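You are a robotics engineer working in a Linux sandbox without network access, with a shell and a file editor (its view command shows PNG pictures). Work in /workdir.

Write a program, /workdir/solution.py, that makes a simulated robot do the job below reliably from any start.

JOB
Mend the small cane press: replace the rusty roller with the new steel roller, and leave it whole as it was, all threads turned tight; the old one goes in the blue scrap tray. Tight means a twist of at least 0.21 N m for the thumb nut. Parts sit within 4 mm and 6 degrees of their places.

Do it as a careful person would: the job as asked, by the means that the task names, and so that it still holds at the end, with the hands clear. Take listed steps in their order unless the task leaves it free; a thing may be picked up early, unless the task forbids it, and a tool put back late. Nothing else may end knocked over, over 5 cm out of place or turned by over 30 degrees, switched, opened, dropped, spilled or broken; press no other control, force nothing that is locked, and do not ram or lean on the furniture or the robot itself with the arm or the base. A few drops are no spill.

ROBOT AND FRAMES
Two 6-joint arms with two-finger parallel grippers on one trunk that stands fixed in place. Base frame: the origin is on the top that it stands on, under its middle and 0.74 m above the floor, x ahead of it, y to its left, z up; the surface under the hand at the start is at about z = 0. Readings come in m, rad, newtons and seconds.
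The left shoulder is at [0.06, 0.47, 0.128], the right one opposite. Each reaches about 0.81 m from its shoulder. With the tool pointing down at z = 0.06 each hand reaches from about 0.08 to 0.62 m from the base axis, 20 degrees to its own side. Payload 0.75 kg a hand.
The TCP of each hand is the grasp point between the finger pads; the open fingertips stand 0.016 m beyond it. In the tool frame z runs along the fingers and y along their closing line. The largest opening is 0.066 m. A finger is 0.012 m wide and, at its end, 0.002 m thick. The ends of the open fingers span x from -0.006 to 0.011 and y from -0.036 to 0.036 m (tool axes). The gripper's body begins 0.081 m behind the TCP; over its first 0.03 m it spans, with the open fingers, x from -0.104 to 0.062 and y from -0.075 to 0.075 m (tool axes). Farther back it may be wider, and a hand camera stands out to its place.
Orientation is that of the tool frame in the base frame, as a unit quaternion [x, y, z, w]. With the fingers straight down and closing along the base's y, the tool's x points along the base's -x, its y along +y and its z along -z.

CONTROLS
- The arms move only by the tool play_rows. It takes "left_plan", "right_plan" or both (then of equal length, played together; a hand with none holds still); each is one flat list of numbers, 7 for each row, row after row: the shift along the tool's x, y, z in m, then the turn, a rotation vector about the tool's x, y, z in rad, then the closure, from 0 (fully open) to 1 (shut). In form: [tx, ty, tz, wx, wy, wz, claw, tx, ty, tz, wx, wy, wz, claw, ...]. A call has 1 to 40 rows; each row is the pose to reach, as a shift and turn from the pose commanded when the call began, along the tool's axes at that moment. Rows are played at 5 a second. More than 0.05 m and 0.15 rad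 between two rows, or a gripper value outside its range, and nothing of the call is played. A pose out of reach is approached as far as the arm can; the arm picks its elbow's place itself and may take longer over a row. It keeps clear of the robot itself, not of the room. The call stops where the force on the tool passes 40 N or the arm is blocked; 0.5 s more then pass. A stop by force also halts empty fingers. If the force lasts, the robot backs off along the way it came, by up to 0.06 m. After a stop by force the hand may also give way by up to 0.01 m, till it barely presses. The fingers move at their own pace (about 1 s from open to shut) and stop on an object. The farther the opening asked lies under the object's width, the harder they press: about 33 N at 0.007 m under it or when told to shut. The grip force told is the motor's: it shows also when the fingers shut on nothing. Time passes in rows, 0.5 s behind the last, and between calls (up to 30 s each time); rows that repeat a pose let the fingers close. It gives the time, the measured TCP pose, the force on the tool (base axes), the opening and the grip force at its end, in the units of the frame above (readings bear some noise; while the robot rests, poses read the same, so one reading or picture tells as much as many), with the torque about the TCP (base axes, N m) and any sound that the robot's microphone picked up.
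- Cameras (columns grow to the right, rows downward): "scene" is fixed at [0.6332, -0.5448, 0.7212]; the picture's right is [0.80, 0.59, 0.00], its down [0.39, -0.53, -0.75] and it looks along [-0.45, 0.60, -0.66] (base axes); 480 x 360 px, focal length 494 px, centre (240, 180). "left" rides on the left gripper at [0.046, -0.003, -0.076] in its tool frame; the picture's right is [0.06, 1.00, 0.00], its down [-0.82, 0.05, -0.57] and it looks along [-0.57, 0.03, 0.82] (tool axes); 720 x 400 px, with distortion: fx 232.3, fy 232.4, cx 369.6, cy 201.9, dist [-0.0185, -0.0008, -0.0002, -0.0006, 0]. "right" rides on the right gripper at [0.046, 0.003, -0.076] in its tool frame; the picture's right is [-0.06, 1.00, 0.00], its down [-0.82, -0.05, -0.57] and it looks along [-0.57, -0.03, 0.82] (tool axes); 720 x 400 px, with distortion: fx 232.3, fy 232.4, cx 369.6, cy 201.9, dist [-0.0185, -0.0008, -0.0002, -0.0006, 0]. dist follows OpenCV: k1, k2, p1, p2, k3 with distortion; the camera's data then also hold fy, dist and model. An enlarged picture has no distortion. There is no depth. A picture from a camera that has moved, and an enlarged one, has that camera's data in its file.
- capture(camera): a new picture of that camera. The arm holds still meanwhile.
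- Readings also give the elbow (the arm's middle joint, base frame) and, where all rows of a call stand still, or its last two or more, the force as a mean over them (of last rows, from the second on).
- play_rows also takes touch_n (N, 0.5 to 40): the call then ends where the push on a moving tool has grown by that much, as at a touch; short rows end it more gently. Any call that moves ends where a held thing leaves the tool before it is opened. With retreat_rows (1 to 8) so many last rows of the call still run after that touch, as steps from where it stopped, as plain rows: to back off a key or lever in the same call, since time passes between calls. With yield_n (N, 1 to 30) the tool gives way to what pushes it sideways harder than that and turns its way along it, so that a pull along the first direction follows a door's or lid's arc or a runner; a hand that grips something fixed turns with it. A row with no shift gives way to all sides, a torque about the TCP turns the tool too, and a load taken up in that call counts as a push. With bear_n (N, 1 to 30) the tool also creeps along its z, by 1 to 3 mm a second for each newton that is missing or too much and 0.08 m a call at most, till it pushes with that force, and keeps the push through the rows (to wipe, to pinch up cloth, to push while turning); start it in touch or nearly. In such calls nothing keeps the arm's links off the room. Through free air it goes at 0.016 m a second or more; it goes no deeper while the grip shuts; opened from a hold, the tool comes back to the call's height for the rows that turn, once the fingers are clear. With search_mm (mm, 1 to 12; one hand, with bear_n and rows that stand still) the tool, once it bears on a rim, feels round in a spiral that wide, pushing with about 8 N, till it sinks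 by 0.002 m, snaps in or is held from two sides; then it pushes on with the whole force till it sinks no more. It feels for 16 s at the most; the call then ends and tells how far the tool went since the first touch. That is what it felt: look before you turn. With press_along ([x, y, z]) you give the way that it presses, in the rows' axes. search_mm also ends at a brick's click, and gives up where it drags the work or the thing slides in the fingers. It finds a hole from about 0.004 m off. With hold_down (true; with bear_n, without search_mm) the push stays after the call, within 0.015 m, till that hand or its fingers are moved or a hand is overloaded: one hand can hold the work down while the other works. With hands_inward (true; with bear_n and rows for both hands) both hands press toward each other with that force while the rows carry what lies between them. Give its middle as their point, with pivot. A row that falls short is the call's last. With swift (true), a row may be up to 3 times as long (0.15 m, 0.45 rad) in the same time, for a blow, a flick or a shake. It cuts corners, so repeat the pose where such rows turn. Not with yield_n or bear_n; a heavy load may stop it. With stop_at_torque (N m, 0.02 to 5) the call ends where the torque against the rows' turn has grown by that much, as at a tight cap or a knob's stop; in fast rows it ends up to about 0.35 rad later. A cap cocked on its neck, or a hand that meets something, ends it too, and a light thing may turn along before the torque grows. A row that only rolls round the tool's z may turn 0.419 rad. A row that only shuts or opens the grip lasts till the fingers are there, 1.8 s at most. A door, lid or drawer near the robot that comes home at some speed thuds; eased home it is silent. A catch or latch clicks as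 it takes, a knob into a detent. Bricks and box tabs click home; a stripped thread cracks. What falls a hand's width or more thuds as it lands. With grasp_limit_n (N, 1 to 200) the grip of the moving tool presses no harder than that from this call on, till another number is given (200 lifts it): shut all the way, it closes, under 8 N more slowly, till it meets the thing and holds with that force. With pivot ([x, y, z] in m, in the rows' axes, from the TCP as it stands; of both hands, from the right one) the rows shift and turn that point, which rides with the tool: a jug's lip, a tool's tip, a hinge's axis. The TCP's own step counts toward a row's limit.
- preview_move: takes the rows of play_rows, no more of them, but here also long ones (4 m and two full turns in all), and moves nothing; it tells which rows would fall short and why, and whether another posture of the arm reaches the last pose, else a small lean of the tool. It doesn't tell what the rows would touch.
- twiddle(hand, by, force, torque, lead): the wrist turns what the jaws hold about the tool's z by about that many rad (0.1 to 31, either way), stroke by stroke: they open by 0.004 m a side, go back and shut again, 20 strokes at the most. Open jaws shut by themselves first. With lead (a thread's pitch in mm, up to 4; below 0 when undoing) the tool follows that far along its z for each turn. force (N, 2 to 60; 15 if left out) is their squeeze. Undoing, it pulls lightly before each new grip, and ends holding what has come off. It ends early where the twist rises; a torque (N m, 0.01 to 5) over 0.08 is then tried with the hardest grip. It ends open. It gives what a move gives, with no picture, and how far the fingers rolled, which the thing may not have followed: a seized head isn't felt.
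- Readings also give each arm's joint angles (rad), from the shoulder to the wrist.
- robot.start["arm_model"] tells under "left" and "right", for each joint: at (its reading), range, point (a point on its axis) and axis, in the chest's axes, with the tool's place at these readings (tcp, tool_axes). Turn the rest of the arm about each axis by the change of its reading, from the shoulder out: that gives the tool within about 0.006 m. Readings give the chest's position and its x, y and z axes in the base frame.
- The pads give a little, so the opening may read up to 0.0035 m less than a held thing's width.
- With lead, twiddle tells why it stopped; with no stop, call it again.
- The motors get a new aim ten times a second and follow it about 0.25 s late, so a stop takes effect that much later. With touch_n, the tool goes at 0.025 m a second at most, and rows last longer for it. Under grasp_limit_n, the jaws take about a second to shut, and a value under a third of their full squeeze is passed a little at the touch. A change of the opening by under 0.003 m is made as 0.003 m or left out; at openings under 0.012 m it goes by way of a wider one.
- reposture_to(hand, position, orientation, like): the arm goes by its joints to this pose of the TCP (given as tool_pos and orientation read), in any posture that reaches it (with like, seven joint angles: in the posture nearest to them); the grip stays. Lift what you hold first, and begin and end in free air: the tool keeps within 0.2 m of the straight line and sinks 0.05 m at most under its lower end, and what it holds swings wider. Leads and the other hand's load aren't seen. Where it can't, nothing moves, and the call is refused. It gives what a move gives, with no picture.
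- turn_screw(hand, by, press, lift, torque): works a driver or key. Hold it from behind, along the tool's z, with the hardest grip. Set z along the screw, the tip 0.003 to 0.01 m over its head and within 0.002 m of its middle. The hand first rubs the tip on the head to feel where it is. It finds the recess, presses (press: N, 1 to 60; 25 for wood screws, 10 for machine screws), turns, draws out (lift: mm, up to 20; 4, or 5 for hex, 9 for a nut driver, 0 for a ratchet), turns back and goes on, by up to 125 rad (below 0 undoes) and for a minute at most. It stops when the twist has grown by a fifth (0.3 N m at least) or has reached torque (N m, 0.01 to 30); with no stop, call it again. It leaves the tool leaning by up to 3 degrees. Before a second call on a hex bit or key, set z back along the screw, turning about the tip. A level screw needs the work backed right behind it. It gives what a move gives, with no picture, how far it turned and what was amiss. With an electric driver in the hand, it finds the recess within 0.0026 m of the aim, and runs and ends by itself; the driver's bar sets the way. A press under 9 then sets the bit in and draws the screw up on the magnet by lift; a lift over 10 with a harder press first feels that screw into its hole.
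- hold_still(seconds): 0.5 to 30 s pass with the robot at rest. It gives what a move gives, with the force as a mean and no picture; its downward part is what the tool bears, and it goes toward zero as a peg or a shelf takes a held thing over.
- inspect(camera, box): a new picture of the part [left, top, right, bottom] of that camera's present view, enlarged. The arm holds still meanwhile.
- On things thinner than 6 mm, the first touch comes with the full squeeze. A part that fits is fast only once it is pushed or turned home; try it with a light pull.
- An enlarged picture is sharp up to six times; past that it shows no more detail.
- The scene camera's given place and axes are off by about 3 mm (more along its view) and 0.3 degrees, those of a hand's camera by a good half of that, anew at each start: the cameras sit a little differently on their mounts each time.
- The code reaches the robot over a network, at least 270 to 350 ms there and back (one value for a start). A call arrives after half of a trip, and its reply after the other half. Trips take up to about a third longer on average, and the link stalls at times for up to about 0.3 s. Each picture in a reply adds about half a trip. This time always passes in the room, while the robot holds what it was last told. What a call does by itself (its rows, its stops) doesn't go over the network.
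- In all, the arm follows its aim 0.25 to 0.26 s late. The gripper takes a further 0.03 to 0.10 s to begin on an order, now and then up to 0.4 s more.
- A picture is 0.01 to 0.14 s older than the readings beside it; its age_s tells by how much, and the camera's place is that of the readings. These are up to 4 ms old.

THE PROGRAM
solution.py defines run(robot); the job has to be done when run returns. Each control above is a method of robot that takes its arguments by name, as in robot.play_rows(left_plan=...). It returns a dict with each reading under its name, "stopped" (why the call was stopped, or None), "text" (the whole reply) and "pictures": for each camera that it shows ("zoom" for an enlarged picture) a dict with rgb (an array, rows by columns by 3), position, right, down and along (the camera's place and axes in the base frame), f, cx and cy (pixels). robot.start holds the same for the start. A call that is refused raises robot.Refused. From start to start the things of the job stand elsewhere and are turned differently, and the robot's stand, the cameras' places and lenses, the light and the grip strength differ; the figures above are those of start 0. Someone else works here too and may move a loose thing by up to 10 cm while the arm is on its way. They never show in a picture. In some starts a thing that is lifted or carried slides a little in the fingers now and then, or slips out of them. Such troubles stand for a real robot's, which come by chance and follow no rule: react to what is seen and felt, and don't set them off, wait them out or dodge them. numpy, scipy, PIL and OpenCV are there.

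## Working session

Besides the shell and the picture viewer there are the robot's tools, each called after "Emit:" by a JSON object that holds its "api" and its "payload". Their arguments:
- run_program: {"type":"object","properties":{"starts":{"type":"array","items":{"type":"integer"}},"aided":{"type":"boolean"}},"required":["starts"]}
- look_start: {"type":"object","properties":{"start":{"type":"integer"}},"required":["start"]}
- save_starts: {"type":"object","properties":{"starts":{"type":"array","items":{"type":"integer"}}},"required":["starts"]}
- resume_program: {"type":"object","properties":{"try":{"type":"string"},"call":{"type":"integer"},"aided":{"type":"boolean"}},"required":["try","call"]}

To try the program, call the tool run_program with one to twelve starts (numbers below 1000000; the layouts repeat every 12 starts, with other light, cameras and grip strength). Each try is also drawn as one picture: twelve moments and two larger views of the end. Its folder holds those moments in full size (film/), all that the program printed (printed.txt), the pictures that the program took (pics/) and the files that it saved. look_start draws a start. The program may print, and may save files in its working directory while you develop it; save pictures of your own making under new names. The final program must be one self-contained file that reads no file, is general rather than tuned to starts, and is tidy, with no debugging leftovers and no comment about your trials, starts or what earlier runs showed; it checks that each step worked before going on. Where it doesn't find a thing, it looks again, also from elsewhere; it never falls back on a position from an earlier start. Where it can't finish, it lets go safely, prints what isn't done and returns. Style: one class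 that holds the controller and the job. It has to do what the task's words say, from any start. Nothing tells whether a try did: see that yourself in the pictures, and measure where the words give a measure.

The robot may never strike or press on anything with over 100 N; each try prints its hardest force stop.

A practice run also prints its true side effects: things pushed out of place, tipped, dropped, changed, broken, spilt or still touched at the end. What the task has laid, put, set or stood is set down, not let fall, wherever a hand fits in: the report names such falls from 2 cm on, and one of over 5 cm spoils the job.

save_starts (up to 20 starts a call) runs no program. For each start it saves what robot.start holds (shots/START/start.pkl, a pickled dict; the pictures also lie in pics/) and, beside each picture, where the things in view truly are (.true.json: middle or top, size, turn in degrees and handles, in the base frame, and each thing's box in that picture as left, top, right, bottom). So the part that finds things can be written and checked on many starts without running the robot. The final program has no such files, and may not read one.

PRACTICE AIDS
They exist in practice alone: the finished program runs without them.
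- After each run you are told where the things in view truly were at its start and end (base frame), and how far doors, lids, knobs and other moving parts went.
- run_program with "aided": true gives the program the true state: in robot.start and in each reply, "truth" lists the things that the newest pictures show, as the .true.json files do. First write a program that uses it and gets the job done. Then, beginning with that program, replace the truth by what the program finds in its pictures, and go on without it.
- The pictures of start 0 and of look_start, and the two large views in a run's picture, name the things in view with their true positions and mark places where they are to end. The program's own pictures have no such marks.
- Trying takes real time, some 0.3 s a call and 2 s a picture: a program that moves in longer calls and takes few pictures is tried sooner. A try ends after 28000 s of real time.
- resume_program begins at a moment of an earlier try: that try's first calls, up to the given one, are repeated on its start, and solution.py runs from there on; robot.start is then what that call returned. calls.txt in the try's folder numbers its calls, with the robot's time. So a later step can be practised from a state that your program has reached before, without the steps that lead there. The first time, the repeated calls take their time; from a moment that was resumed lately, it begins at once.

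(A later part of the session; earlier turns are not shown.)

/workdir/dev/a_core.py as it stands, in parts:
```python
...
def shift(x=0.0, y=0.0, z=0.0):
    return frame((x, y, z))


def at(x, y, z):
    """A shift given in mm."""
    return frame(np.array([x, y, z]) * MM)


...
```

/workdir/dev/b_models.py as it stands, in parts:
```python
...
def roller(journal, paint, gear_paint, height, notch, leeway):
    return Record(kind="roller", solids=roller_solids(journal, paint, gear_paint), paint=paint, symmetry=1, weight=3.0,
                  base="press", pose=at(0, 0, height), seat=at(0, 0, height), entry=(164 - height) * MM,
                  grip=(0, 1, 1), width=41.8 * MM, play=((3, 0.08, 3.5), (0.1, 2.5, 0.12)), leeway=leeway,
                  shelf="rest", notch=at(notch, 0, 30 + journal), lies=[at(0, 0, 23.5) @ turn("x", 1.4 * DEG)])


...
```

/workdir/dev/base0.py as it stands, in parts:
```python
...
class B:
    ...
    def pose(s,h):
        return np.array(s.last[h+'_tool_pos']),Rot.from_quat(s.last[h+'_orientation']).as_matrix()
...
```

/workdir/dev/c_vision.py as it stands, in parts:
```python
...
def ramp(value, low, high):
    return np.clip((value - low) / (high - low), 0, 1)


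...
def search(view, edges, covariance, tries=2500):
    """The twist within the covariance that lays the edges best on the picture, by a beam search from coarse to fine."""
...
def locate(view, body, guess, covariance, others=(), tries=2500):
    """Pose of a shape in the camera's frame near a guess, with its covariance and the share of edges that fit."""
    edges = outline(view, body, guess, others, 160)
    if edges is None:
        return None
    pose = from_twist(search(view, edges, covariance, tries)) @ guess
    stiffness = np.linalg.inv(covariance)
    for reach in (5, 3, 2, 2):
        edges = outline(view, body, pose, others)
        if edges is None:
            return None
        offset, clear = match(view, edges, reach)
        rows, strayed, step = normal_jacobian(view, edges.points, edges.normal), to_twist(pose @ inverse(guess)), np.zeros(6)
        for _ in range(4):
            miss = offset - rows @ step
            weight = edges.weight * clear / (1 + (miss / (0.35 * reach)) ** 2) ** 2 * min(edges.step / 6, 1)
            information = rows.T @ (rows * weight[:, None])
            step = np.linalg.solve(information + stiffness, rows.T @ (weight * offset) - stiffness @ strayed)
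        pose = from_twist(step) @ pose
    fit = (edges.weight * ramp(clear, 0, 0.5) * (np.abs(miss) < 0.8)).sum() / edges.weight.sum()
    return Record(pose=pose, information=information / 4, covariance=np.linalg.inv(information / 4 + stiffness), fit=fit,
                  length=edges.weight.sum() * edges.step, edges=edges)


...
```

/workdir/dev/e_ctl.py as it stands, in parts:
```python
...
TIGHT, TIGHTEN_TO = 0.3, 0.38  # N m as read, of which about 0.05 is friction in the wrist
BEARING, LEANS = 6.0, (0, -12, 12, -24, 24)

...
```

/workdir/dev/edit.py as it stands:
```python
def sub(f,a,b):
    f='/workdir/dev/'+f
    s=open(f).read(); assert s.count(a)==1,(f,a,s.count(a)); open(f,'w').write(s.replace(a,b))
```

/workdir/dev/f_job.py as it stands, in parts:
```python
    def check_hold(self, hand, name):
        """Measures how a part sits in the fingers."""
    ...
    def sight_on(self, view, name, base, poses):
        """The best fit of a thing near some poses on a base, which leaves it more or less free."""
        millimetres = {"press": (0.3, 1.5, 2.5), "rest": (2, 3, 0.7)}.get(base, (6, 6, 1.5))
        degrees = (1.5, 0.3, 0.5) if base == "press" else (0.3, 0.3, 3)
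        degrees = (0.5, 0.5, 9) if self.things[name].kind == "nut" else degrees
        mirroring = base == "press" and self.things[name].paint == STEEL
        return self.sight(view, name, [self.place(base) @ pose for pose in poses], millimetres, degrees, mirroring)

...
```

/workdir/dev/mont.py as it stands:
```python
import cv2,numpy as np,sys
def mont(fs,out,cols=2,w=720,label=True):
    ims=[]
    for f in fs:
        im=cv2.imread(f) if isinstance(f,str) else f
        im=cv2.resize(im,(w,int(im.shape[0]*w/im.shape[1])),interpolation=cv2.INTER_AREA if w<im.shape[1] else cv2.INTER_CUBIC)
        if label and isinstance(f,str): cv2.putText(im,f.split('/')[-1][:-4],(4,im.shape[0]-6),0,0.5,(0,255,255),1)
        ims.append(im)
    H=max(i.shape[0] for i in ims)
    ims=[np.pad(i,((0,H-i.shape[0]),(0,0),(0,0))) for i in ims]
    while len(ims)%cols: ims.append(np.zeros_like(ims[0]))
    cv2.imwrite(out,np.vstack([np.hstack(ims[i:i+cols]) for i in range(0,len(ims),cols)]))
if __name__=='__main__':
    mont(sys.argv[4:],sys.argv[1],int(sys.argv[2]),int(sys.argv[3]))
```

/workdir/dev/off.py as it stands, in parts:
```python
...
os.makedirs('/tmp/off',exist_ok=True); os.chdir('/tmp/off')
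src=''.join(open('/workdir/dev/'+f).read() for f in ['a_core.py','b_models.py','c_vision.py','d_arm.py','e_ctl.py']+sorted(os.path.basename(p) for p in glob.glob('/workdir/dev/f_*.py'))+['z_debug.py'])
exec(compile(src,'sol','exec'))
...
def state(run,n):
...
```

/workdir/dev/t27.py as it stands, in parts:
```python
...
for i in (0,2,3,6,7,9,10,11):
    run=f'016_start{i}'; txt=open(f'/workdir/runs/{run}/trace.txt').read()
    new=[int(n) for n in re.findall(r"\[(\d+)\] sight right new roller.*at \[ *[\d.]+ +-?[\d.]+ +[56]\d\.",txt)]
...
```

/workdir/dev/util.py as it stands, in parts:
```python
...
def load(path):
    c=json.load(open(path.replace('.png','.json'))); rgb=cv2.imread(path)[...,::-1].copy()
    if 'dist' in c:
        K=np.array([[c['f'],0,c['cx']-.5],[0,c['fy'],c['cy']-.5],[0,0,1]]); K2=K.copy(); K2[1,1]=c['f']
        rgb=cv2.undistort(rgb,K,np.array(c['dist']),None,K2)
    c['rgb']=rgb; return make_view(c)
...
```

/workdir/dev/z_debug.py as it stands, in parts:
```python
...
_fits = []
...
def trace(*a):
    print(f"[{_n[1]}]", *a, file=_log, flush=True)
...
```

```bash
cd /workdir/runs && n=$(grep -n SETBACK 018_start17/trace.txt | head -1 | cut -d: -f1); sed -n "$((n-14)),$((n+22))p" 018_start17/trace.txt | cut -c1-190 | sed 's/  */ /g'
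```

```text
[366] play right 2 to [ -0.4 5.6 186. ] miss [-1. -1.1 -4. ] [ 0.3 -0.8 0.1] F [1.6, 5.1, 6.4] gap 15.6 at [ 0.7 6.7 190. ]
[367] held bridge fit 0.64 n 5 change [3.4 0.1 0.4] [-0.2 -3.5 -0.7] now [ 9.6 0. -0.6] tilt 3.5 at [ 1.1 -1.4 171.1] T[ 1 26 174]/91/5
[368] play right 13 to [ 0.1 9.6 185.6] miss [ 0.8 0.3 -5.4] [ 0.4 -0.7 0.1] F [3.3, 13.0, 1.2] gap 15.5 at [ -0.2 9.1 191. ]
[369] play right 2 to [ 0.1 9.6 186. ] miss [ 1.3 0.3 -5.1] [ 0.4 -0.6 -0.1] F [-2.4, -7.3, -1.7] gap 15.5 at [ -0.2 8.6 191.2]
[370] play right 2 to [ 0.2 10.1 183.6] miss [ 0.6 -0.3 -5.6] [ 0.6 -0.9 -0.2] F [-2.1, -5.5, 1.7] gap 15.6 at [ 0.6 9.8 189.2]
[371] play right 2 to [ -0. 9.9 180.1] miss [ 0.2 -1.2 -6.8] [ 0.5 -1. 0.1] F [2.2, 10.1, 17.0] gap 15.6 at [ 1.2 10.2 187. ]
[372] held bridge fit 0.50 n 17 change [-1.3 -0. -0.4] [-0.1 -7.5 -1.8] now [ 8.3 -0.3 0.3] tilt 11.0 at [ 1.5 4.7 168. ] T[ 1 30 172]/92/9
[373] play right 13 to [ 0. 8.2 182.7] miss [ 0.5 -1.8 -3.8] [ 0.4 -0.5 0.2] F [4.8, 18.7, 4.6] gap 15.6 at [ 1.8 8.3 186.6]
[374] play right 2 to [ 0. 8.2 181.6] miss [ 1. -1.6 -5. ] [ 0.5 -0.6 0.3] F [3.9, 12.5, 15.9] gap 15.6 at [ 1.6 8.1 186.7]
[375] held bridge fit 0.48 n 17 change [-1.8 0.1 -0.8] [-0.1 -8.1 0.1] now [ 6.4 -0.2 0.6] tilt 19.1 at [ 1.9 4.7 168.5] T[ 2 27 172]/90/8
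[376] play right 13 to [ 0. 6.3 182.7] miss [-0.3 -0.4 -4. ] [ 0.3 -0.6 0.3] F [5.2, 21.0, 5.4] gap 15.3 at [ 0.5 7.9 186.4]
[377] play right 2 to [ 0. 6.3 181.4] miss [ 0.3 -0.2 -5.2] [ 0.3 -0.6 0.3] F [4.9, 21.0, 6.7] gap 15.3 at [ 0.3 7.7 186.4]
[378] held bridge fit 0.43 n 17 change [-1.8 -0. -1.3] [-0.3 -8. 0.6] now [ 4.5 -0.1 0.2] tilt 27.1 at [ 0.4 6.2 168.8] T[ 1 25 172]/89/8
[379] ended bridge 18.8 [ 0.4 6.2 168.8] T[ 1 24 172]/89/8
[379] SETBACK the bridge does not go down to its place T[ 1 24 172]/89/8
[379] checkpoint setback t=779 cpu 89
[381] play right 3 to [ 0.5 7. 210. ] miss [ 0.7 0.1 -1.6] [ 0.2 -0.2 0.2] F [-4.2, -21.6, -10.9] gap 15.3 at [ 0.3 6.8 211.7]
[382] held bridge fit 0.57 n 17 change [-11.9 0.6 -7.7] [-0. -2.6 -0.9] now [-7.5 0.4 -7.3] tilt 29.7 at [ 0.5 20.1 197.8] T[ 1 24 198]/89/9
[383] play right 2 to [ 0.4 7. 235. ] miss [-1.8 -0.9 2. ] [ 0.8 -1.6 0.2] F [3.5, 11.5, -1.2] gap 15.3 at [ 1.4 8.1 232.6]
[384] play right 6 to [121.7 -52.8 235. ] miss [ 0.4 -0.1 2.2] [-0.5 0.1 -0.2] F [9.4, 14.0, 3.0] gap 15.3 at [121.7 -53.2 232.8]
[385] play right 5 to [123.5 -12.8 235. ] miss [ 6.1 2.8 -4.6] [ 7.3 -17.8 4.4] F [-3.0, -7.8, -7.9] gap 15.3 at [120.5 -15.7 242. ]
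[386] play right 13 to [123.5 -12.8 57.7] miss [ 2.2 -3. -8.6] [ 0.7 -1.2 0.4] F [-5.5, -12.9, -2.9] gap 15.3 at [126.5 -10.6 66.3]
[387] held bridge fit 0.91 n 5 change [-4.4 0.1 -1.4] [0.1 2.9 0.9] now [-12.2 0.4 -8.3] tilt 26.8 at [126.9 3.5 48.7] T[127 4 49]/89/2
[388] play right 3 to [123.5 -17.4 47.4] miss [-1.4 -1. 3.7] [-0. 0.4 0.3] F [9.8, 21.7, -4.0] gap 15.3 at [124.5 -17.9 43.5]
[389] play right 2 to [123.5 -17.4 38.5] miss [ 1.8 -1.7 -3.9] [ 0.2 -0.1 0.3] F [8.6, 18.1, -1.7] gap 15.3 at [125.2 -17.2 42.8]
[390] play right 2 to [122.7 -17.5 35.6] miss [ 3.1 -2.3 -6.7] [ 0.3 -0.3 0.3] F [5.9, 10.2, 12.2] gap 15.3 at [125. -17.3 43. ]
[391] ended bridge 0.7 [125.1 -2.5 26. ] T[125 -2 26]/90/0
[393] play right 12 to [125. -17.3 183.1] miss [-62.7 2.1 125.2] [0. 0. 0.] F [2.4, 5.1, -2.6] gap 33.4 at [125. -17.3 43.1]
[393] SETBACK the right hand cannot reach [ 0.29 -0.07 0.17] T[125 -2 26]/90/0
[393] checkpoint setback t=815 cpu 96
[395] play right 18 to [125.1 -17.5 183.9] miss [-62.3 2.1 125.4] [0. 0. 0.] F [2.2, 4.8, -1.9] gap 45.4 at [125.1 -17.5 43.9]
[395] SETBACK in recover the right hand cannot reach [ 0.29 -0.07 0.17]
[397] play right 18 to [125.4 -17.4 184.3] miss [-62.3 2.1 125.4] [0. 0. 0.] F [2.2, 4.8, -2.9] gap 57.5 at [125.4 -17.4 44.3]
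[397] SETBACK in recover the right hand cannot reach [ 0.29 -0.07 0.17]
[399] play right 18 to [125.6 -17.3 185.1] miss [-62.1 2.3 125.5] [0. 0. 0.] F [2.7, 4.9, -2.6] gap 66.0 at [125.6 -17.3 45.1]
[399] SETBACK in recover the right hand cannot reach [ 0.29 -0.07 0.17]
[401] play right 18 to [125.9 -17.4 185.6] miss [-61.9 2.6 125.5] [0. 0. 0.] F [-1.3, -3.9, -2.0] gap 66.0 at [125.9 -17.4 45.6]
```

```bash
cd /workdir/runs && awk -F'[][]' '$2>=340 && $2<=366' 018_start17/trace.txt | cut -c1-190 | sed 's/  */ /g'; ls 018_start17/s3[56]*held* 018_start17/s387*; python3 ../dev/mont.py /tmp/a.png 2 640 $(ls 018_start17/s3[56]*held* 018_start17/s387*held*)
```

```text
[341] play right 2 to [ -0.4 0.9 235. ] miss [-0.2 0.2 -1.8] [0.2 0. 0.3] F [-3.5, -14.7, -7.8] gap 38.0 at [ -0.6 1.1 236.8]
[342] play right 6 to [122. -41.8 235. ] miss [ 0.4 -0.2 1.6] [-0.3 -0.3 0.3] F [-8.7, -13.1, -8.2] gap 38.0 at [122.2 -42.1 233.4]
[343] sight right bridge fit 0.94 paint 0.99 len 988 at [122. -2. 26.] yaw 0.1 off [ 0.1 -0.2 -0.2] [ 0.1 -0. -0. ] T[122 -2 26]/90/0
[344] play right 8 to [122. -1.9 95. ] miss [-2.8 -1.3 -3.4] [ 0.2 -0.8 0.1] F [2.1, 3.5, 5.5] gap 38.0 at [123.4 0.8 98.4]
[345] sight right bridge fit 0.50 paint 0.74 len 994 at [128.3 9.2 26. ] yaw 0.1 off [ 6.3 11.1 0. ] [-0.1 -0. 0. ] T[128 28 26]/90/0
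[346] play right 2 to [128.3 9.2 88. ] miss [0.1 1.5 3.2] [-0.3 0.6 -0. ] F [-7.6, -14.2, -1.9] gap 38.0 at [126.8 9.1 84.8]
[347] play right 7 to [128.3 9.2 45. ] miss [-1.3 -0.3 -2.8] [ 0.1 -0.2 -0.4] F [1.6, 3.0, 4.7] gap 38.0 at [128.6 10.5 47.8]
[348] play right 1 to [128.3 9.2 45. ] miss [-0. 0.1 0.9] [-0.1 0.2 -0.1] F [1.3, 3.6, 3.4] gap 38.0 at [128.2 9.2 44.2]
[350] play right 5 to [128.2 9.1 73.6] miss [ 3.3 2. 10.6] [-0.6 1.3 0.4] F [-0.9, -1.7, -9.7] gap 15.5 at [126.1 5.8 63.1]
[351] play right 14 to [126.1 5.8 203.1] miss [0.3 0.4 1.1] [-0. 0. -0.3] F [-7.3, -15.5, -10.4] gap 15.5 at [125.7 5.6 202. ]
[352] held bridge fit 0.64 n 5 change [ 5.7 -0. 0.2] [0.2 0.3 0.1] now [ 5.5 -0. -1.4] tilt -0.3 at [125.4 -0.7 184.6] T[126 24 185]/90/1
[352] checkpoint bridge on right t=724 cpu 72
[353] play right 3 to [125.6 5.3 235. ] miss [-0.1 1.3 -4.2] [ 0.2 -0.1 -0.2] F [-10.9, -19.8, -14.2] gap 15.5 at [124.4 5.5 239.2]
[354] play right 3 to [ 90.2 -33.9 235. ] miss [-0.8 -0.9 1.7] [-0.1 0.1 0.2] F [9.0, 16.5, 4.6] gap 15.5 at [ 91.1 -33.1 233.3]
[355] press right ok fit 0.70 len 674 change [ 0.1 -0. 0.1] [0.1 0. 0. ]
[356] play right 4 to [ -0. 5.6 235. ] miss [ 1. 1.3 -0.1] [ 0.3 -0.1 -0. ] F [-3.7, -15.0, -10.1] gap 15.5 at [ -1.4 4.5 235.1]
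[357] play right 2 to [ -0. 5.6 210.7] miss [-0.7 -1.4 -0.6] [ 0.4 -0.1 0.2] F [3.4, 16.6, 2.6] gap 15.5 at [ 1.4 6.2 211.3]
[358] held bridge fit 0.65 n 5 change [ 0.6 0. -0. ] [ 0.1 -0.3 0. ] now [ 6.2 0. -1.4] tilt 0.0 at [ 1.4 0.1 193.7] T[ 1 25 194]/90/1
[359] play right 2 to [ -0. 6.2 199.6] miss [ 0.3 -1.4 -3.1] [ 0.6 -0.5 -0.1] F [-0.2, 1.2, 2.1] gap 15.5 at [ 1.4 5.8 202.7]
[360] play right 1 to [ -0. 6.2 199.6] miss [ 1.3 -1.5 -1.9] [ 0.2 -0.1 0.1] F [-1.8, -5.8, -3.9] gap 15.5 at [ 1.5 4.9 201.5]
[361] play right 1 to [ -0. 6.2 199.6] miss [ 1.1 -0.4 0.2] [ 0.1 0.3 -0. ] F [-0.7, -3.8, -2.5] gap 15.5 at [ 0.4 5.1 199.5]
[362] play right 1 to [ -0. 6.2 199.6] miss [ 0.6 -0.5 0.3] [ 0.1 0.2 -0. ] F [-0.5, -4.9, -3.2] gap 15.5 at [ 0.5 5.6 199.3]
[363] play right 1 to [ -0. 6.2 199.6] miss [ 0.5 -0.1 0.3] [ 0.1 0.2 -0. ] F [-2.6, -13.0, -7.3] gap 15.5 at [ 0.1 5.7 199.3]
[364] play right 2 to [ -0. 6.2 194.3] miss [-0.7 -0.4 -1.5] [ 0.2 -0.1 -0. ] F [1.3, 4.3, 3.0] gap 15.5 at [ 0.4 6.9 195.8]
[365] play right 2 to [ -0.2 5.8 190. ] miss [-0.7 -0.5 -2.7] [ 0.4 -0.5 0. ] F [5.3, 16.2, 3.4] gap 15.5 at [ 0.3 6.5 192.8]
[366] play right 2 to [ -0.4 5.6 186. ] miss [-1. -1.1 -4. ] [ 0.3 -0.8 0.1] F [1.6, 5.1, 6.4] gap 15.6 at [ 0.7 6.7 190. ]
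018_start17/s352_076_heldbridge_63.jpg
018_start17/s358_078_heldbridge_64.jpg
018_start17/s367_079_heldbridge_64.jpg
018_start17/s387_084_heldbridge_90.jpg
```

View /tmp/a.png

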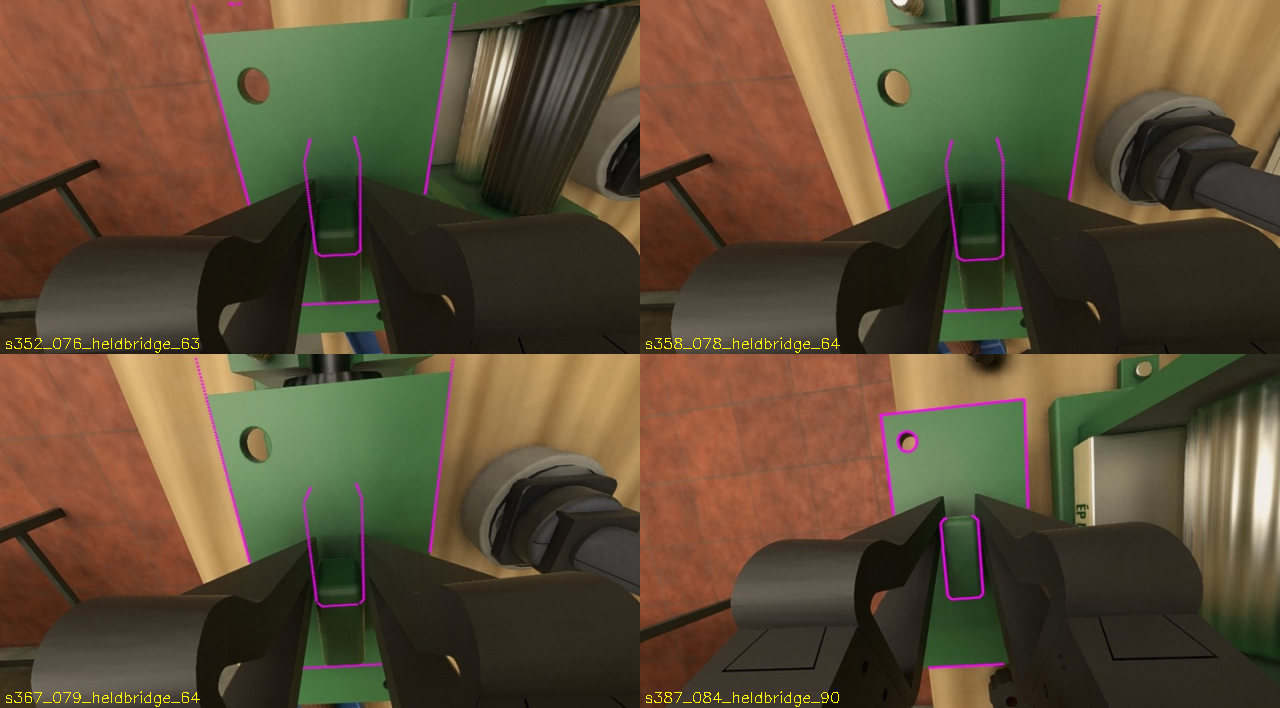

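```bash
cd /workdir/runs && awk -F'[][]' '($2>=279 && $2<=283)||($2>=317 && $2<=320)||($2>=351 && $2<=354)' 018_start13/trace.txt | grep -v checkpoint | cut -c1-170 | sed 's/  */ /g'; python3 - <<'E'
import re,glob,numpy as np,collections
S=collections.defaultdict(list)
for f in glob.glob('01[78]_*/trace.txt'):
    for l in open(f):
        m=re.search(r'\] held (.*?) fit ([\d.]+)',l)
        if m: S['held '+m.group(1).replace('front ','').replace('back ','')].append(float(m.group(2)))
        m=re.search(r'\] sight (left|right) (.*?) +fit ([\d.]+) paint ([\d.]+) len \d+ at \[(.*?)\]',l)
        if m and 'REJ' not in l:
            a=np.array(m.group(5).split(),float); inp=np.abs(a[:2]).max()<70 and a[2]>55
            S['sight '+m.group(2).replace('front ','').replace('back ','')+(' P' if inp else '')].append(float(m.group(3)))
for k in sorted(S): print(k,len(S[k]),np.percentile(S[k],(0,3,10,50,90)).round(2))
E
grep -h "ended" 018_*/trace.txt | awk '{k=$3" "$4; v=($3=="bridge")?$4:$5; if($3=="bridge")k="bridge"; if(v>2.5||v<-2.5) print k, v}' | sort | tr '\n' ';'
```

```text
[279] play right 2 to [-1. 0.2 72.3] miss [-0.4 -0.7 -6.2] [ 0.6 -0.5 -0.3] F [-0.7, -1.1, 4.2] gap 41.6 at [-0.2 0.4 78.5]
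[280] play right 3 to [-0.8 0.3 68.2] miss [-0.2 -1. -4.3] [ 0.4 -0.5 -0.2] F [0.4, -0.4, 0.3] gap 41.6 at [ 0.2 0.4 72.5]
[281] play right 2 to [-0.8 0.4 62.6] miss [-0.4 -1.2 -8.6] [ 0.5 -0.5 -0. ] F [1.8, 3.9, 16.3] gap 41.6 at [ 0.3 0.4 71.3]
[282] held new roller fit 0.81 n 5 change [ 0.1 -0. -0.2] [ 0. -1.3 0.1] now [-0.4 0.1 -1.4] tilt -1.2 at [ 0.4 -0.1 71.6] T[ 0 4 70]/90/2
[283] ended new roller 5.6 [ 0.4 -0.1 71.6] T[ 0 4 70]/90/2
[283] SETBACK the new roller does not go down to its place T[ 0 4 70]/90/2
[317] play right 2 to [-0.6 0.3 69.3] miss [-0.8 -0.1 -2.6] [ 0. -0. 0.] F [1.1, 1.7, 0.4] gap 41.6 at [-0.4 1. 72. ]
[318] play right 2 to [-0.3 0.1 64.2] miss [-1. 0.1 -6.3] [ 0. -0.2 -0. ] F [1.5, 7.2, 14.1] gap 41.6 at [-0.4 0.9 70.6]
[319] held new roller fit 0.84 n 5 change [ 0.1 -0. -0.1] [ 0. -0.4 -0. ] now [-0.4 0.1 -1.5] tilt -1.4 at [-0.2 0.1 71.1] T[ 0 4 70]/90/1
[320] ended new roller 5.1 [-0.2 0.1 71.1] T[ 0 4 70]/90/1
[320] SETBACK the new roller does not go down to its place T[ 0 4 70]/90/1
[351] play right 2 to [-0.2 0.9 72. ] miss [ 0.3 -0.6 -0.9] [ 0.2 -0.2 0.1] F [0.6, 1.5, -0.8] gap 41.6 at [ 0.4 0.6 72.9]
[352] play right 2 to [-0.3 0.9 66.9] miss [-0.4 -0.9 -3. ] [ 0.2 -0.3 -0. ] F [2.0, 3.9, 9.4] gap 41.6 at [ 0.6 1.2 69.9]
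[353] held new roller fit 0.83 n 9 change [ 0. -0. -0.] [0. 0.3 0.1] now [-0.4 0.1 -1.5] tilt -2.0 at [ 0.5 0.5 70.4] T[ 0 4 69]/90/0
[354] ended new roller 4.4 [ 0.5 0.5 70.4] T[ 0 4 69]/90/0
[354] SETBACK the new roller does not go down to its place T[ 0 4 69]/90/0
held bridge 70 [0.43 0.5  0.75 0.83 0.87]
held new roller 68 [0.69 0.74 0.77 0.81 0.85]
held nut 131 [0.61 0.62 0.63 0.66 0.69]
held rusty roller 32 [0.78 0.79 0.8  0.88 0.92]
held top roller 80 [0.6  0.63 0.67 0.74 0.82]
sight bridge 48 [0.5  0.83 0.86 0.91 0.94]
sight bridge P 47 [0.77 0.8  0.83 0.85 0.87]
sight new roller 38 [0.41 0.57 0.64 0.73 0.85]
sight new roller P 16 [0.73 0.73 0.74 0.82 0.88]
sight nut 98 [0.71 0.73 0.74 0.77 0.81]
sight nut P 62 [0.65 0.67 0.67 0.7  0.73]
sight rest 104 [0.49 0.58 0.64 0.72 0.8 ]
sight rusty roller 16 [0.82 0.82 0.84 0.9  0.94]
sight rusty roller P 32 [0.7  0.72 0.79 0.88 0.92]
sight top roller 48 [0.61 0.62 0.64 0.76 0.8 ]
sight top roller P 48 [0.6  0.62 0.63 0.7  0.76]
sight tray 32 [0.71 0.73 0.76 0.89 0.97]
bridge 18.8;new roller 2.6;new roller 3.5;new roller 4.4;new roller 5.1;new roller 5.6;top roller 4.8;top roller 4.8;top roller 5.1;top roller 5.3;top roller 5.3;
```

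```bash
cd /workdir/dev && python3 - <<'E'
import sys; sys.path.insert(0,'/workdir/dev')
from edit import sub
sub('e_ctl.py','BEARING, LEANS = 6.0,','BEARING, LEANS = 14.0,')
sub('b_models.py','pose=at(0, 0, height), seat=at(0, 0, height)','pose=at(0, 0, height), seat=at(0, -0.7, height)')
sub('c_vision.py','''    fit = (edges.weight * ramp(clear, 0, 0.5) * (np.abs(miss) < 0.8)).sum() / edges.weight.sum()
    return Record(pose=pose, information=information / 4, covariance=np.linalg.inv(information / 4 + stiffness), fit=fit,
                  length=edges.weight.sum() * edges.step, edges=edges)
''','''    agrees, telling = ramp(clear, 0, 0.5) * (np.abs(miss) < 0.8), (rows[:, :3] @ pose[:3, :2]) ** 2 + 1e-9
    telling *= (edges.weight / telling.sum(1))[:, None]
    return Record(pose=pose, covariance=np.linalg.inv(information / 4 + stiffness), fit=np.average(agrees, weights=edges.weight),
                  worst=(agrees @ telling / telling.sum(0)).min(), length=edges.weight.sum() * edges.step, edges=edges)
''')
print('edits ok')
E
grep -n "\.information" *.py | grep -v "^t[0-9]"; cat > t28.py <<'E'
from off import *
import re,collections
S=collections.defaultdict(list)
def trace(*a): pass
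def snap(*a): pass
for run in sys.argv[1:]:
    txt=open(f'/workdir/runs/{run}/trace.txt').read()
    for n,kind,name in re.findall(r"\[(\d+)\] (held|sight left|sight right) (.*?) +fit",txt):
        m,v=state(run,int(n)); t=m.things[name]; key=kind[:5]+' '+name.replace('front ','').replace('back ','')
        if kind=='held':
            if t.kind=='nut': continue
            hand=t.base; m.look_at=lambda *a: v; p0=t.pose
            for d in (0,0.02,-0.02):
                t.pose=shift(d)@p0
                try: m.check_hold(hand,name)
                except Setback: S[key,'rej'].append((0,0)); continue
                if d==0: right=t.pose
                f=_fits[-1][1]; S[key,'right' if np.linalg.norm((t.pose-right)[:3,3])<.003 else 'wrong'].append((f.fit,f.worst))
        elif t.base in('table','rest'):
            for d in ((0,0),(0,.025),(.025,0)):
                f=m.sight_on(v,name,t.base,[t.pose@shift(*d)])
                if f is None: S[key,'rej'].append((0,0)); continue
                if d==(0,0): right=f.place
                S[key,'right' if np.linalg.norm((f.place-right)[:3,3])<.003 else 'wrong'].append((f.fit,f.worst))
pickle.dump(dict(S),open(f'/tmp/off/S_{sys.argv[1]}.pkl','wb'))
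E
(timeout 550 python3 t28.py 017_start12 017_start15 & timeout 550 python3 t28.py 017_start18 017_start19; wait); python3 - <<'E'
import pickle,glob,collections,numpy as np
S=collections.defaultdict(list)
for f in glob.glob('/tmp/off/S_017*.pkl'):
    for k,v in pickle.load(open(f,'rb')).items(): S[k]+=v
for k in sorted(S):
    a=np.array(S[k]); print(k,len(a),*(() if k[1]=='rej' else ('fit',np.percentile(a[:,0],(0,10,50,90,100)).round(2),'worst',np.percentile(a[:,1],(0,10,50,90,100)).round(2))))
E
```

```text
edits ok
sight left back nut  fit 0.77 paint 0.92 len 465 at [108.9 126.5   2. ] yaw 149.4 off [1.3 0.6 1.9] [-0.  -0.1 -0. ] T[ 24 -58 162]/90/0 T[108 126  12]/90/0
sight left back nut  fit 0.77 paint 0.92 len 465 at [108.9 126.5   2. ] yaw 149.5 off [  1.3 -24.4   1.9] [-0.1 -0.  -0. ] T[ 24 -58 162]/90/0 T[108 126  12]/90/0
sight left back nut  fit 0.77 paint 0.92 len 465 at [108.9 126.5   2.1] yaw 149.5 off [-23.7   0.6   1.9] [-0. -0. -0.] T[ 24 -58 162]/90/0 T[108 126  12]/90/0
sight right front nut  fit 0.80 paint 0.95 len 437 at [  99.3 -130.4    1.8] yaw -119.6 off [-0.  -0.3  1.1] [ 0.  -0.1  1. ] T[ 101 -129   12]/31/0 T[108 126  12]/90/0
sight right front nut  fit 0.80 paint 0.95 len 437 at [  99.3 -130.3    1.8] yaw -119.6 off [ -0.1 -25.3   1.1] [ 0.  -0.1  1. ] T[ 101 -129   12]/31/0 T[108 126  12]/90/0
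sight right front nut  fit 0.80 paint 0.95 len 435 at [  99.3 -130.4    1.8] yaw -119.6 off [-25.1  -0.3   1.1] [ 0.  -0.1  1. ] T[ 101 -129   12]/31/0 T[108 126  12]/90/0
held bridge fit 0.81 n 5 change [-0.1  0.  -0.2] [-0.2 -0.1  0.1] now [-0.5  0.  -0.4] tilt 0.1 at [ -0.2  -0.3 193.3] T[  0   0 193]/90/0
sight left back nut  fit 0.80 paint 0.98 len 435 at [105.  124.3   2. ] yaw 120.1 off [0.7 1.  1.2] [-0. -0. -0.] T[ 24 -58 162]/90/0 T[105 124  12]/60/0
sight left back nut  fit 0.80 paint 0.98 len 436 at [105.  124.3   2.1] yaw 120.1 off [  0.7 -24.    1.2] [-0. -0. -0.] T[ 24 -58 162]/90/0 T[105 124  12]/60/0
sight left back nut  fit 0.80 paint 0.98 len 436 at [105.  124.3   2.1] yaw 120.1 off [-24.3   1.    1.3] [-0.  0. -0.] T[ 24 -58 162]/90/0 T[105 124  12]/60/0
sight right front nut  fit 0.77 paint 0.98 len 471 at [ -25.  -309.9    3. ] yaw -119.6 off [-0.2 -1.5  2. ] [ 0.  -0.2  0.2] T[ -25 -308   12]/30/0 T[105 124  12]/60/0
sight right front nut  fit 0.77 paint 0.98 len 472 at [ -25.  -309.8    2.9] yaw -119.6 off [ -0.2 -26.5   2. ] [-0.1 -0.2  0.2] T[ -25 -308   12]/30/0 T[105 124  12]/60/0
sight right front nut  fit 0.77 paint 0.98 len 462 at [ -25.  -309.8    2.9] yaw -119.6 off [-25.2  -1.5   2. ] [ 0.  -0.2  0.2] T[ -25 -308   12]/30/0 T[105 124  12]/60/0
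held bridge fit 0.81 n 5 change [-0.1 -0.  -0.2] [-0.1 -0.2 -0.1] now [-1.  -0.   1.5] tilt 0.2 at [ -0.9   0.2 191.2] T[ -1   0 191]/90/0Traceback (most recent call last):
  File "/workdir/dev/t28.py", line 18, in <module>
    f=_fits[-1][1]; S[key,'right' if np.linalg.norm((t.pose-right)[:3,3])<.003 else 'wrong'].append((f.fit,f.worst))
      ^^^^^
NameError: name '_fits' is not defined
Traceback (most recent call last):
  File "/workdir/dev/t28.py", line 18, in <module>
    f=_fits[-1][1]; S[key,'right' if np.linalg.norm((t.pose-right)[:3,3])<.003 else 'wrong'].append((f.fit,f.worst))
      ^^^^^
NameError: name '_fits' is not defined
```

```bash
cd /workdir/dev && sed -i 's/^from off import \*/from off import *\nimport off/; s/^def trace(\*a): pass/off.trace=lambda *a: None/; s/^def snap(\*a): pass/off.snap=lambda *a: None/; s/_fits\[-1\]/off._fits[-1]/' t28.py && (timeout 560 python3 t28.py 017_start12 017_start15 & timeout 560 python3 t28.py 017_start18 017_start19; wait); cat > t29.py <<'E'
import pickle,glob,collections,numpy as np
S=collections.defaultdict(list)
for f in glob.glob('/tmp/off/S_017*.pkl'):
    for k,v in pickle.load(open(f,'rb')).items(): S[k]+=v
for k in sorted(S):
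    a=np.array(S[k]); print(*k,len(a),*(() if k[1]=='rej' else ('fit',np.percentile(a[:,0],(0,10,50,90,100)).round(2),'worst',np.percentile(a[:,1],(0,10,50,90,100)).round(2))))
E
python3 t29.py
```

```text
sol:381: RuntimeWarning: invalid value encountered in sqrt
```

```bash
cd /workdir/dev && ls old; grep -rn "grip=(0, [0-9]" old | cut -c1-140; cat x_depth.py | head -32; cd ../runs; echo; for d in 017_* 018_*; do n=$(grep "ended new roller" $d/trace.txt | grep -E "T\[ *-?[01] " | tail -1 | sed 's/^\[\([0-9]*\)\].*/\1/'); echo $d $(awk -F'[][]' -v n=$n '$2<=n && /play right/' $d/trace.txt | tail -1 | sed 's/.*\] \(\[.*\] F \)/\1/; s/  */ /g') $(awk -F'[][]' -v n=$n '$2<=n && /held new/' $d/trace.txt | tail -1 | sed 's/.*now/now/; s/ at .*//; s/  */ /g') $(grep "^\[$n\] ended" $d/trace.txt | sed 's/.*T\[/T[/; s/  */ /g') $(grep "fingers right" $d/trace.txt | head -1 | sed 's/.*right//; s/\] .*/]/; s/  */ /g'); done; python3 ../dev/mont.py /tmp/a.png 2 640 018_start13/s282*held* 018_start13/s353*held*
```

```text
a_core.py
b_models.py
c_vision.py
d_arm.py
e_ctl.py
e_ctl_v1.py
f_job_v1.py
v16
z_debug.py


def run(robot):
    m = restore(robot, "012_start1", 197)
    h = "right"; P = m.place("press")
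    m.set_fingers(h, 0.064)
    m.travel(h, hand_pose((P @ at(0, -30, 235))[:3, 3], np.pi / 2)); m.check_press(h)
    m.move(h, hand_pose((P @ at(0, 8, 200))[:3, 3], np.pi / 2))
    m.move(h, hand_pose((P @ at(0, 8, 125))[:3, 3], np.pi / 2), 0.02); m.check_press(h)
    for y in (8, 13, 18, 3):
        g = hand_pose((P @ at(0, y, 53))[:3, 3], np.pi / 2)
        m.settle(h, shift(z=0.06) @ g, 0.001)
        m.move(h, shift(z=0.025) @ g, 0.005)
        m.settle(h, shift(z=0.025) @ g, 0.001)
        e = m.lower(h, g, 0, 0.005)
        trace("RESULT y", y, "lowest", rel(m, m.tool(h)))
        m.look("scene", apply(P, np.array([(-70, -110, 100), (70, 130, 200), (70, -110, 100), (-70, 130, 200)]) * MM))
        m.move(h, shift(z=0.06) @ g, 0.01)
    m.move(h, at_height(g, CRUISE), 0.02)
    m.set_fingers(h, 0.064)
    g = m.grips("top roller")[m.easiest(h, m.grips("top roller"), "top roller")]
    m.hover(h, g); m.spot(h, "rest")
    g = m.grips("top roller")[m.easiest(h, m.grips("top roller"), "top roller")]
    m.move(h, shift(z=0.045) @ g, 0.02)
    for d in (0, 5, 10, 15, 20):
        m.settle(h, shift(z=-d * MM) @ g, 0.001)
        m.set_fingers(h, 0)
        trace("RESULT depth", d, "z", m.tool(h)[2, 3] / MM, "gap", m.gap(h) / MM, truth(m, "top roller"))
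        m.look_at(h, "top roller")
        m.set_fingers(h, 0.06)

017_start12 [ 0.5 -0.5 -0.1] F [1.9, 11.3, 15.2] gap 42.2 at [ 0.2 2. 67.9] now [ 0.3 0.1 -0.1] tilt -0.2 T[ 0 5 66]/90/1 [-1.9 -0.2 2.9]
017_start15 [ 0.5 -0.8 -0.1] F [3.7, 14.9, 18.4] gap 42.3 at [ 0.7 1.9 68.3] now [-0.5 0.1 -0. ] tilt -0.2 T[ 0 5 66]/90/1 [ 0.8 -1.1 1.4]
017_start18 [ 0.5 -0.6 -0. ] F [0.5, 5.1, 12.6] gap 42.3 at [ 0.4 1.3 68.2] now [-0.2 0.1 -0. ] tilt 0.1 T[ 0 5 66]/90/1 [-2. -1.8 1.1]
017_start19 [ 0.4 -0.8 -0.1] F [0.4, -2.1, 6.8] gap 42.0 at [-0. 0.4 69.6] now [-0.4 0.1 -0.3] tilt 0.0 T[ 0 4 68]/90/1 [0.3 2.2 1.7]
018_start13 [ 0.2 -0.2 -0.2] F [1.4, 3.6, 13.5] gap 42.3 at [ 0.3 1.6 68.4] now [ 0. 0.1 -0.3] tilt -0.0 T[ 0 4 66]/90/0 [ 1.7 1.8 -0.1]
018_start14 [ 0.4 -0.8 -0. ] F [1.3, 5.0, 6.7] gap 42.2 at [ 0.6 1.6 68.4] now [ 0.1 0.1 -0.3] tilt -0.1 T[ 0 5 67]/90/1 [-0.4 -1.3 3.7]
018_start16 [ 0.3 -0. -0.1] F [1.1, 4.5, 13.4] gap 42.6 at [-0.1 1.5 69.3] now [-0.3 0.2 0.7] tilt 0.2 T[ 0 5 66]/90/0 [ 1.3 -0.9 -0. ]
018_start17 [ 0.3 -0.1 -0. ] F [0.4, 1.0, 14.6] gap 42.4 at [-0. 1.7 68.1] now [0.1 0.1 0.3] tilt -0.2 T[ 0 4 66]/90/0 [0. 1.2 2. ]
018_start20 [ 0.9 -0.4 -0.1] F [-0.4, 4.0, 13.6] gap 43.2 at [ 0.1 1.8 70.3] now [0.1 0.1 2. ] tilt -0.6 T[ 0 5 66]/90/1 [-0.3 1.2 5.7]
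018_start21 [ 0.6 -0.7 -0. ] F [0.1, 4.2, 14.5] gap 42.4 at [ 0.1 0.6 69.6] now [-0.6 0.1 0.5] tilt -0.0 T[ 0 4 67]/90/1 [-0.5 -0.5 2.2]
018_start22 [ 0.4 0. -0.3] F [-0.4, -3.3, 8.8] gap 41.8 at [ 0.4 0.3 67.2] now [-0.7 0. -0.7] tilt 0.3 T[ 0 4 66]/90/0 [-1.2 -0.3 1.4]
018_start23 [ 0.6 -0.4 0. ] F [3.5, 5.0, 9.6] gap 41.7 at [ 0.5 -1. 68.9] now [-1.9 0.1 -1.6] tilt 0.1 T[ 0 4 69]/90/1 [-0.3 0.5 0.9]
018_start24 [ 0.7 -1.3 -0.1] F [4.5, 18.8, 15.8] gap 42.2 at [ 0.1 3.1 68.9] now [0.6 0.1 0. ] tilt -0.0 T[ 0 5 67]/90/1 [0.4 1.8 2. ]
018_start27 [ 0.5 -0.5 0.1] F [3.3, 12.4, 17.2] gap 42.1 at [ 0.7 1.6 67.8] now [-0.6 0.1 -0.3] tilt 0.0 T[ 0 5 66]/90/1 [ 0.9 -1.2 1.9]
018_start30 [ 0.4 -0.4 -0.1] F [2.5, 4.8, 7.7] gap 41.9 at [ 0.3 0.4 68.7] now [-0.4 0.1 -0.9] tilt -0.1 T[ 0 3 68]/90/1 [-0.9 2.7 1.1]
018_start31 [ 0.5 -0.3 -0. ] F [1.5, 4.5, 12.5] gap 42.2 at [ 0.6 1.5 67.9] now [-0.1 0.1 0.1] tilt -0.1 T[ 0 4 66]/90/0 [ 1. 1.3 -0.8]
```

View /tmp/a.png

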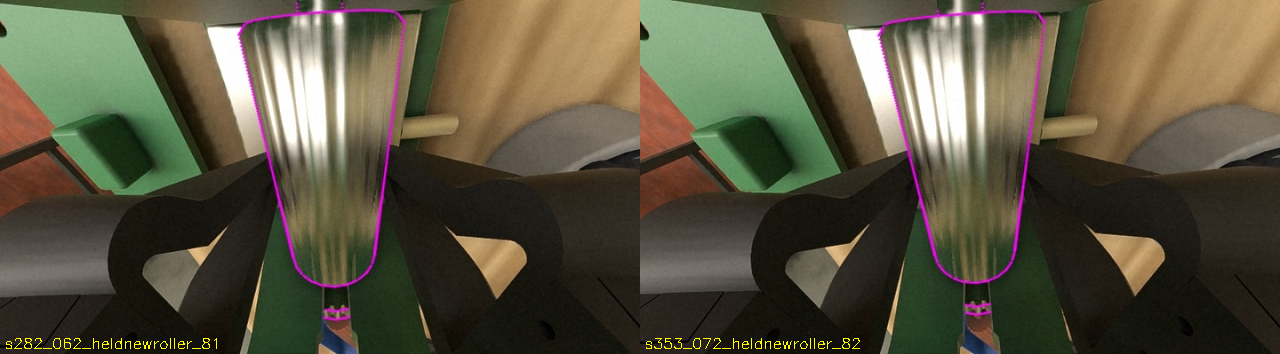

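```bash
cd /workdir/dev && cat a_core.py b_models.py c_vision.py | sed -n 381p; cd ../runs; grep -E "held .*(roller|bridge)" 01[678]_*/trace.txt | python3 -c "
import sys,re,numpy as np
for l in sys.stdin:
    m=re.search(r'(\S+)/trace.txt:\[(\d+)\] held (.*?) fit ([\d.]+).*change \[(.*?)\] \[(.*?)\] now \[(.*?)\] tilt (\S+) at \[(.*?)\]',l)
    if m and (abs(float(m.group(6).split()[1]))>2.5 or np.abs(np.array(m.group(5).split(),float)).max()>2.5): print(m.group(1),m.group(2),m.group(3),m.group(4),'d',*m.group(5).split(),'tilt',m.group(8),'at',*m.group(9).split(), ' '.join(l[l.find('T['):].split()))
" | head -40; grep -h "held rusty" 01[78]_*/trace.txt | sed 's/.*tilt \([-0-9.]*\).*/\1/' | tr '\n' ' '
```

```text
    extent = np.sqrt(np.linalg.eigvalsh(np.cov(edges.pixels.T))[0])
017_start12 163 bridge 0.87 d 1. 0. 6.8 tilt -2.4 at 119.2 -3. 37.5 T[119 -1 37]/90/2
017_start12 187 top roller 0.71 d 0.4 0.1 -1.7 tilt -4.2 at -0.2 -1.3 208.1 T[ 0 2 208]/90/6
017_start12 224 rusty roller 0.92 d 0.3 0. -0.1 tilt 2.7 at -1.7 1.7 205. T[ -2 4 205]/90/1
017_start15 300 new roller 0.83 d 0.4 0. -0.7 tilt 4.6 at 0.4 -0. 74.9 T[ 0 3 74]/90/6
018_start13 254 new roller 0.85 d -0.2 0. -1.7 tilt -2.6 at 2.7 0.7 178.5 T[ 3 5 177]/90/3
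018_start13 357 new roller 0.85 d -0.7 -0.1 -3. tilt -6.1 at 0.4 0.7 207.2 T[ 0 4 206]/90/5
018_start13 481 bridge 0.81 d -0.1 0.1 3.3 tilt -0.6 at 121.4 -3.8 181.9 T[121 -4 182]/90/2
018_start13 487 bridge 0.82 d -0.1 -0.1 5. tilt -1.5 at 3.6 -0.5 188.6 T[ 3 -1 188]/90/1
018_start17 352 bridge 0.64 d 5.7 -0. 0.2 tilt -0.3 at 125.4 -0.7 184.6 T[126 24 185]/90/1
018_start17 367 bridge 0.64 d 3.4 0.1 0.4 tilt 3.5 at 1.1 -1.4 171.1 T[ 1 26 174]/91/5
018_start17 372 bridge 0.50 d -1.3 -0. -0.4 tilt 11.0 at 1.5 4.7 168. T[ 1 30 172]/92/9
018_start17 375 bridge 0.48 d -1.8 0.1 -0.8 tilt 19.1 at 1.9 4.7 168.5 T[ 2 27 172]/90/8
018_start17 378 bridge 0.43 d -1.8 -0. -1.3 tilt 27.1 at 0.4 6.2 168.8 T[ 1 25 172]/89/8
018_start17 382 bridge 0.57 d -11.9 0.6 -7.7 tilt 29.7 at 0.5 20.1 197.8 T[ 1 24 198]/89/9
018_start17 387 bridge 0.91 d -4.4 0.1 -1.4 tilt 26.8 at 126.9 3.5 48.7 T[127 4 49]/89/2
018_start21 221 rusty roller 0.84 d 1. -0. -0.8 tilt 5.0 at 0.4 1.3 196.8 T[ 0 4 196]/90/11
018_start24 227 rusty roller 0.88 d 1. -0. -0.6 tilt 2.7 at -1.7 2.5 202.4 T[ -1 5 202]/90/1
018_start27 169 bridge 0.86 d -0.1 -0. 5.1 tilt -1.1 at 121.6 1.8 37.7 T[121 3 38]/90/1
018_start27 226 rusty roller 0.86 d 0.1 0. -0.6 tilt 2.8 at 1.1 -0.1 197.5 T[ 1 3 197]/90/8
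018_start27 232 rusty roller 0.90 d 2.1 0. -2.6 tilt 1.5 at -15.2 244.7 83.1 T[-15 247 82]/88/2
018_start31 166 bridge 0.87 d 0. 0.1 2.8 tilt -0.3 at 119.3 -3.3 40.4 T[119 -3 40]/90/0
018_start31 234 rusty roller 0.88 d 0.3 0. -3.1 tilt 3.9 at 39.2 263.3 82.2 T[ 40 265 80]/85/0
2.7 3.1 2.4 2.6 1.3 1.5 2.4 2.9 1.5 1.9 1.0 1.3 0.2 0.7 0.8 1.0 0.9 1.1 5.0 5.2 1.6 1.7 1.5 2.6 2.7 3.1 2.8 1.5 2.2 2.5 2.3 3.9 
```

```bash
cd /workdir/dev && python3 - <<'E'
import sys; sys.path.insert(0,'/workdir/dev')
from edit import sub
sub('c_vision.py','extent = np.sqrt(np.linalg.eigvalsh(np.cov(edges.pixels.T))[0])','extent = np.sqrt(abs(np.linalg.eigvalsh(np.cov(edges.pixels.T))[0]))')
print('ok')
E
cat > t28.py <<'E'
import os; os.environ['OMP_NUM_THREADS']=os.environ['OPENBLAS_NUM_THREADS']='1'
from off import *
import off,re,collections
cv2.setNumThreads(1)
S=collections.defaultdict(list)
off.trace=off.snap=lambda *a: None
for run in sys.argv[1:]:
    txt=open(f'/workdir/runs/{run}/trace.txt').read()
    for j,(n,kind,name) in enumerate(re.findall(r"\[(\d+)\] (held|sight left|sight right) (.*?) +fit",txt)):
        if 'nut' in name: continue
        m,v=state(run,int(n)); t=m.things[name]; key=kind[:5]+' '+name
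        if kind=='held':
            hand=t.base; m.look_at=lambda *a: v; p0=t.pose
            for d in (0,0.02*(-1)**j):
                t.pose=shift(d)@p0
                try: m.check_hold(hand,name)
                except Setback: S[key,'rej'].append((0,0)); continue
                if d==0: right=t.pose
                f=off._fits[-1][1]; S[key,'right' if np.linalg.norm((t.pose-right)[:3,3])<.003 else 'wrong'].append((f.fit,f.worst))
        elif t.base in('table','rest'):
            for d in ((0,0),(0,.03),(.03,0)):
                f=m.sight_on(v,name,t.base,[t.pose@shift(*d)])
                if f is None: S[key,'rej'].append((0,0)); continue
                if d==(0,0): right=f.place
                S[key,'right' if np.linalg.norm((f.place-right)[:3,3])<.003 else 'wrong'].append((f.fit,f.worst))
        pickle.dump(dict(S),open(f'/tmp/off/S_{sys.argv[1]}.pkl','wb'))
E
time (timeout 540 python3 t28.py 017_start12 017_start15 & timeout 540 python3 t28.py 017_start18 017_start19; wait); python3 t29.py
```

```text
ok
held bridge rej 7
held bridge right 16 fit [0.78 0.8  0.83 0.86 0.87] worst [0.68 0.75 0.8  0.84 0.86]
held bridge wrong 9 fit [0.41 0.66 0.73 0.75 0.76] worst [0.03 0.04 0.05 0.1  0.17]
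held new roller rej 1
held new roller right 18 fit [0.75 0.77 0.81 0.84 0.86] worst [0.72 0.75 0.79 0.84 0.86]
held new roller wrong 17 fit [0.42 0.49 0.55 0.7  0.74] worst [0.05 0.11 0.3  0.34 0.35]
held rusty roller right 8 fit [0.79 0.83 0.9  0.92 0.93] worst [0.75 0.8  0.89 0.91 0.91]
held rusty roller wrong 8 fit [0.62 0.65 0.69 0.75 0.77] worst [0.01 0.04 0.07 0.1  0.1 ]
held top roller rej 1
held top roller right 20 fit [0.6  0.68 0.74 0.82 0.86] worst [0.55 0.64 0.71 0.81 0.86]
held top roller wrong 19 fit [0.43 0.45 0.51 0.64 0.68] worst [0.09 0.12 0.34 0.41 0.42]
sight bridge right 24 fit [0.86 0.87 0.91 0.93 0.93] worst [0.79 0.82 0.86 0.91 0.93]
sight bridge wrong 12 fit [0.43 0.44 0.5  0.55 0.57] worst [0.05 0.06 0.07 0.12 0.13]
sight new roller rej 2
sight new roller right 11 fit [0.65 0.65 0.73 0.85 0.87] worst [0.45 0.45 0.52 0.8  0.81]
sight new roller wrong 20 fit [0.32 0.34 0.43 0.56 0.62] worst [0.1  0.12 0.19 0.24 0.27]
sight rest right 68 fit [0.59 0.65 0.72 0.78 0.86] worst [0.52 0.59 0.69 0.75 0.84]
sight rest wrong 16 fit [0.33 0.35 0.41 0.54 0.6 ] worst [0.18 0.19 0.28 0.38 0.39]
sight top roller rej 2
sight top roller right 12 fit [0.61 0.63 0.76 0.81 0.82] worst [0.45 0.49 0.59 0.66 0.73]
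sight top roller wrong 22 fit [0.31 0.35 0.43 0.55 0.61] worst [0.12 0.19 0.3  0.35 0.37]
sight tray right 16 fit [0.65 0.68 0.81 0.95 0.96] worst [0.2  0.28 0.75 0.92 0.96]
sight tray wrong 8 fit [0.61 0.64 0.83 0.9  0.94] worst [0.   0.08 0.23 0.62 0.79]
real	3m48.385s
user	6m51.311s
sys	0m4.064s
```

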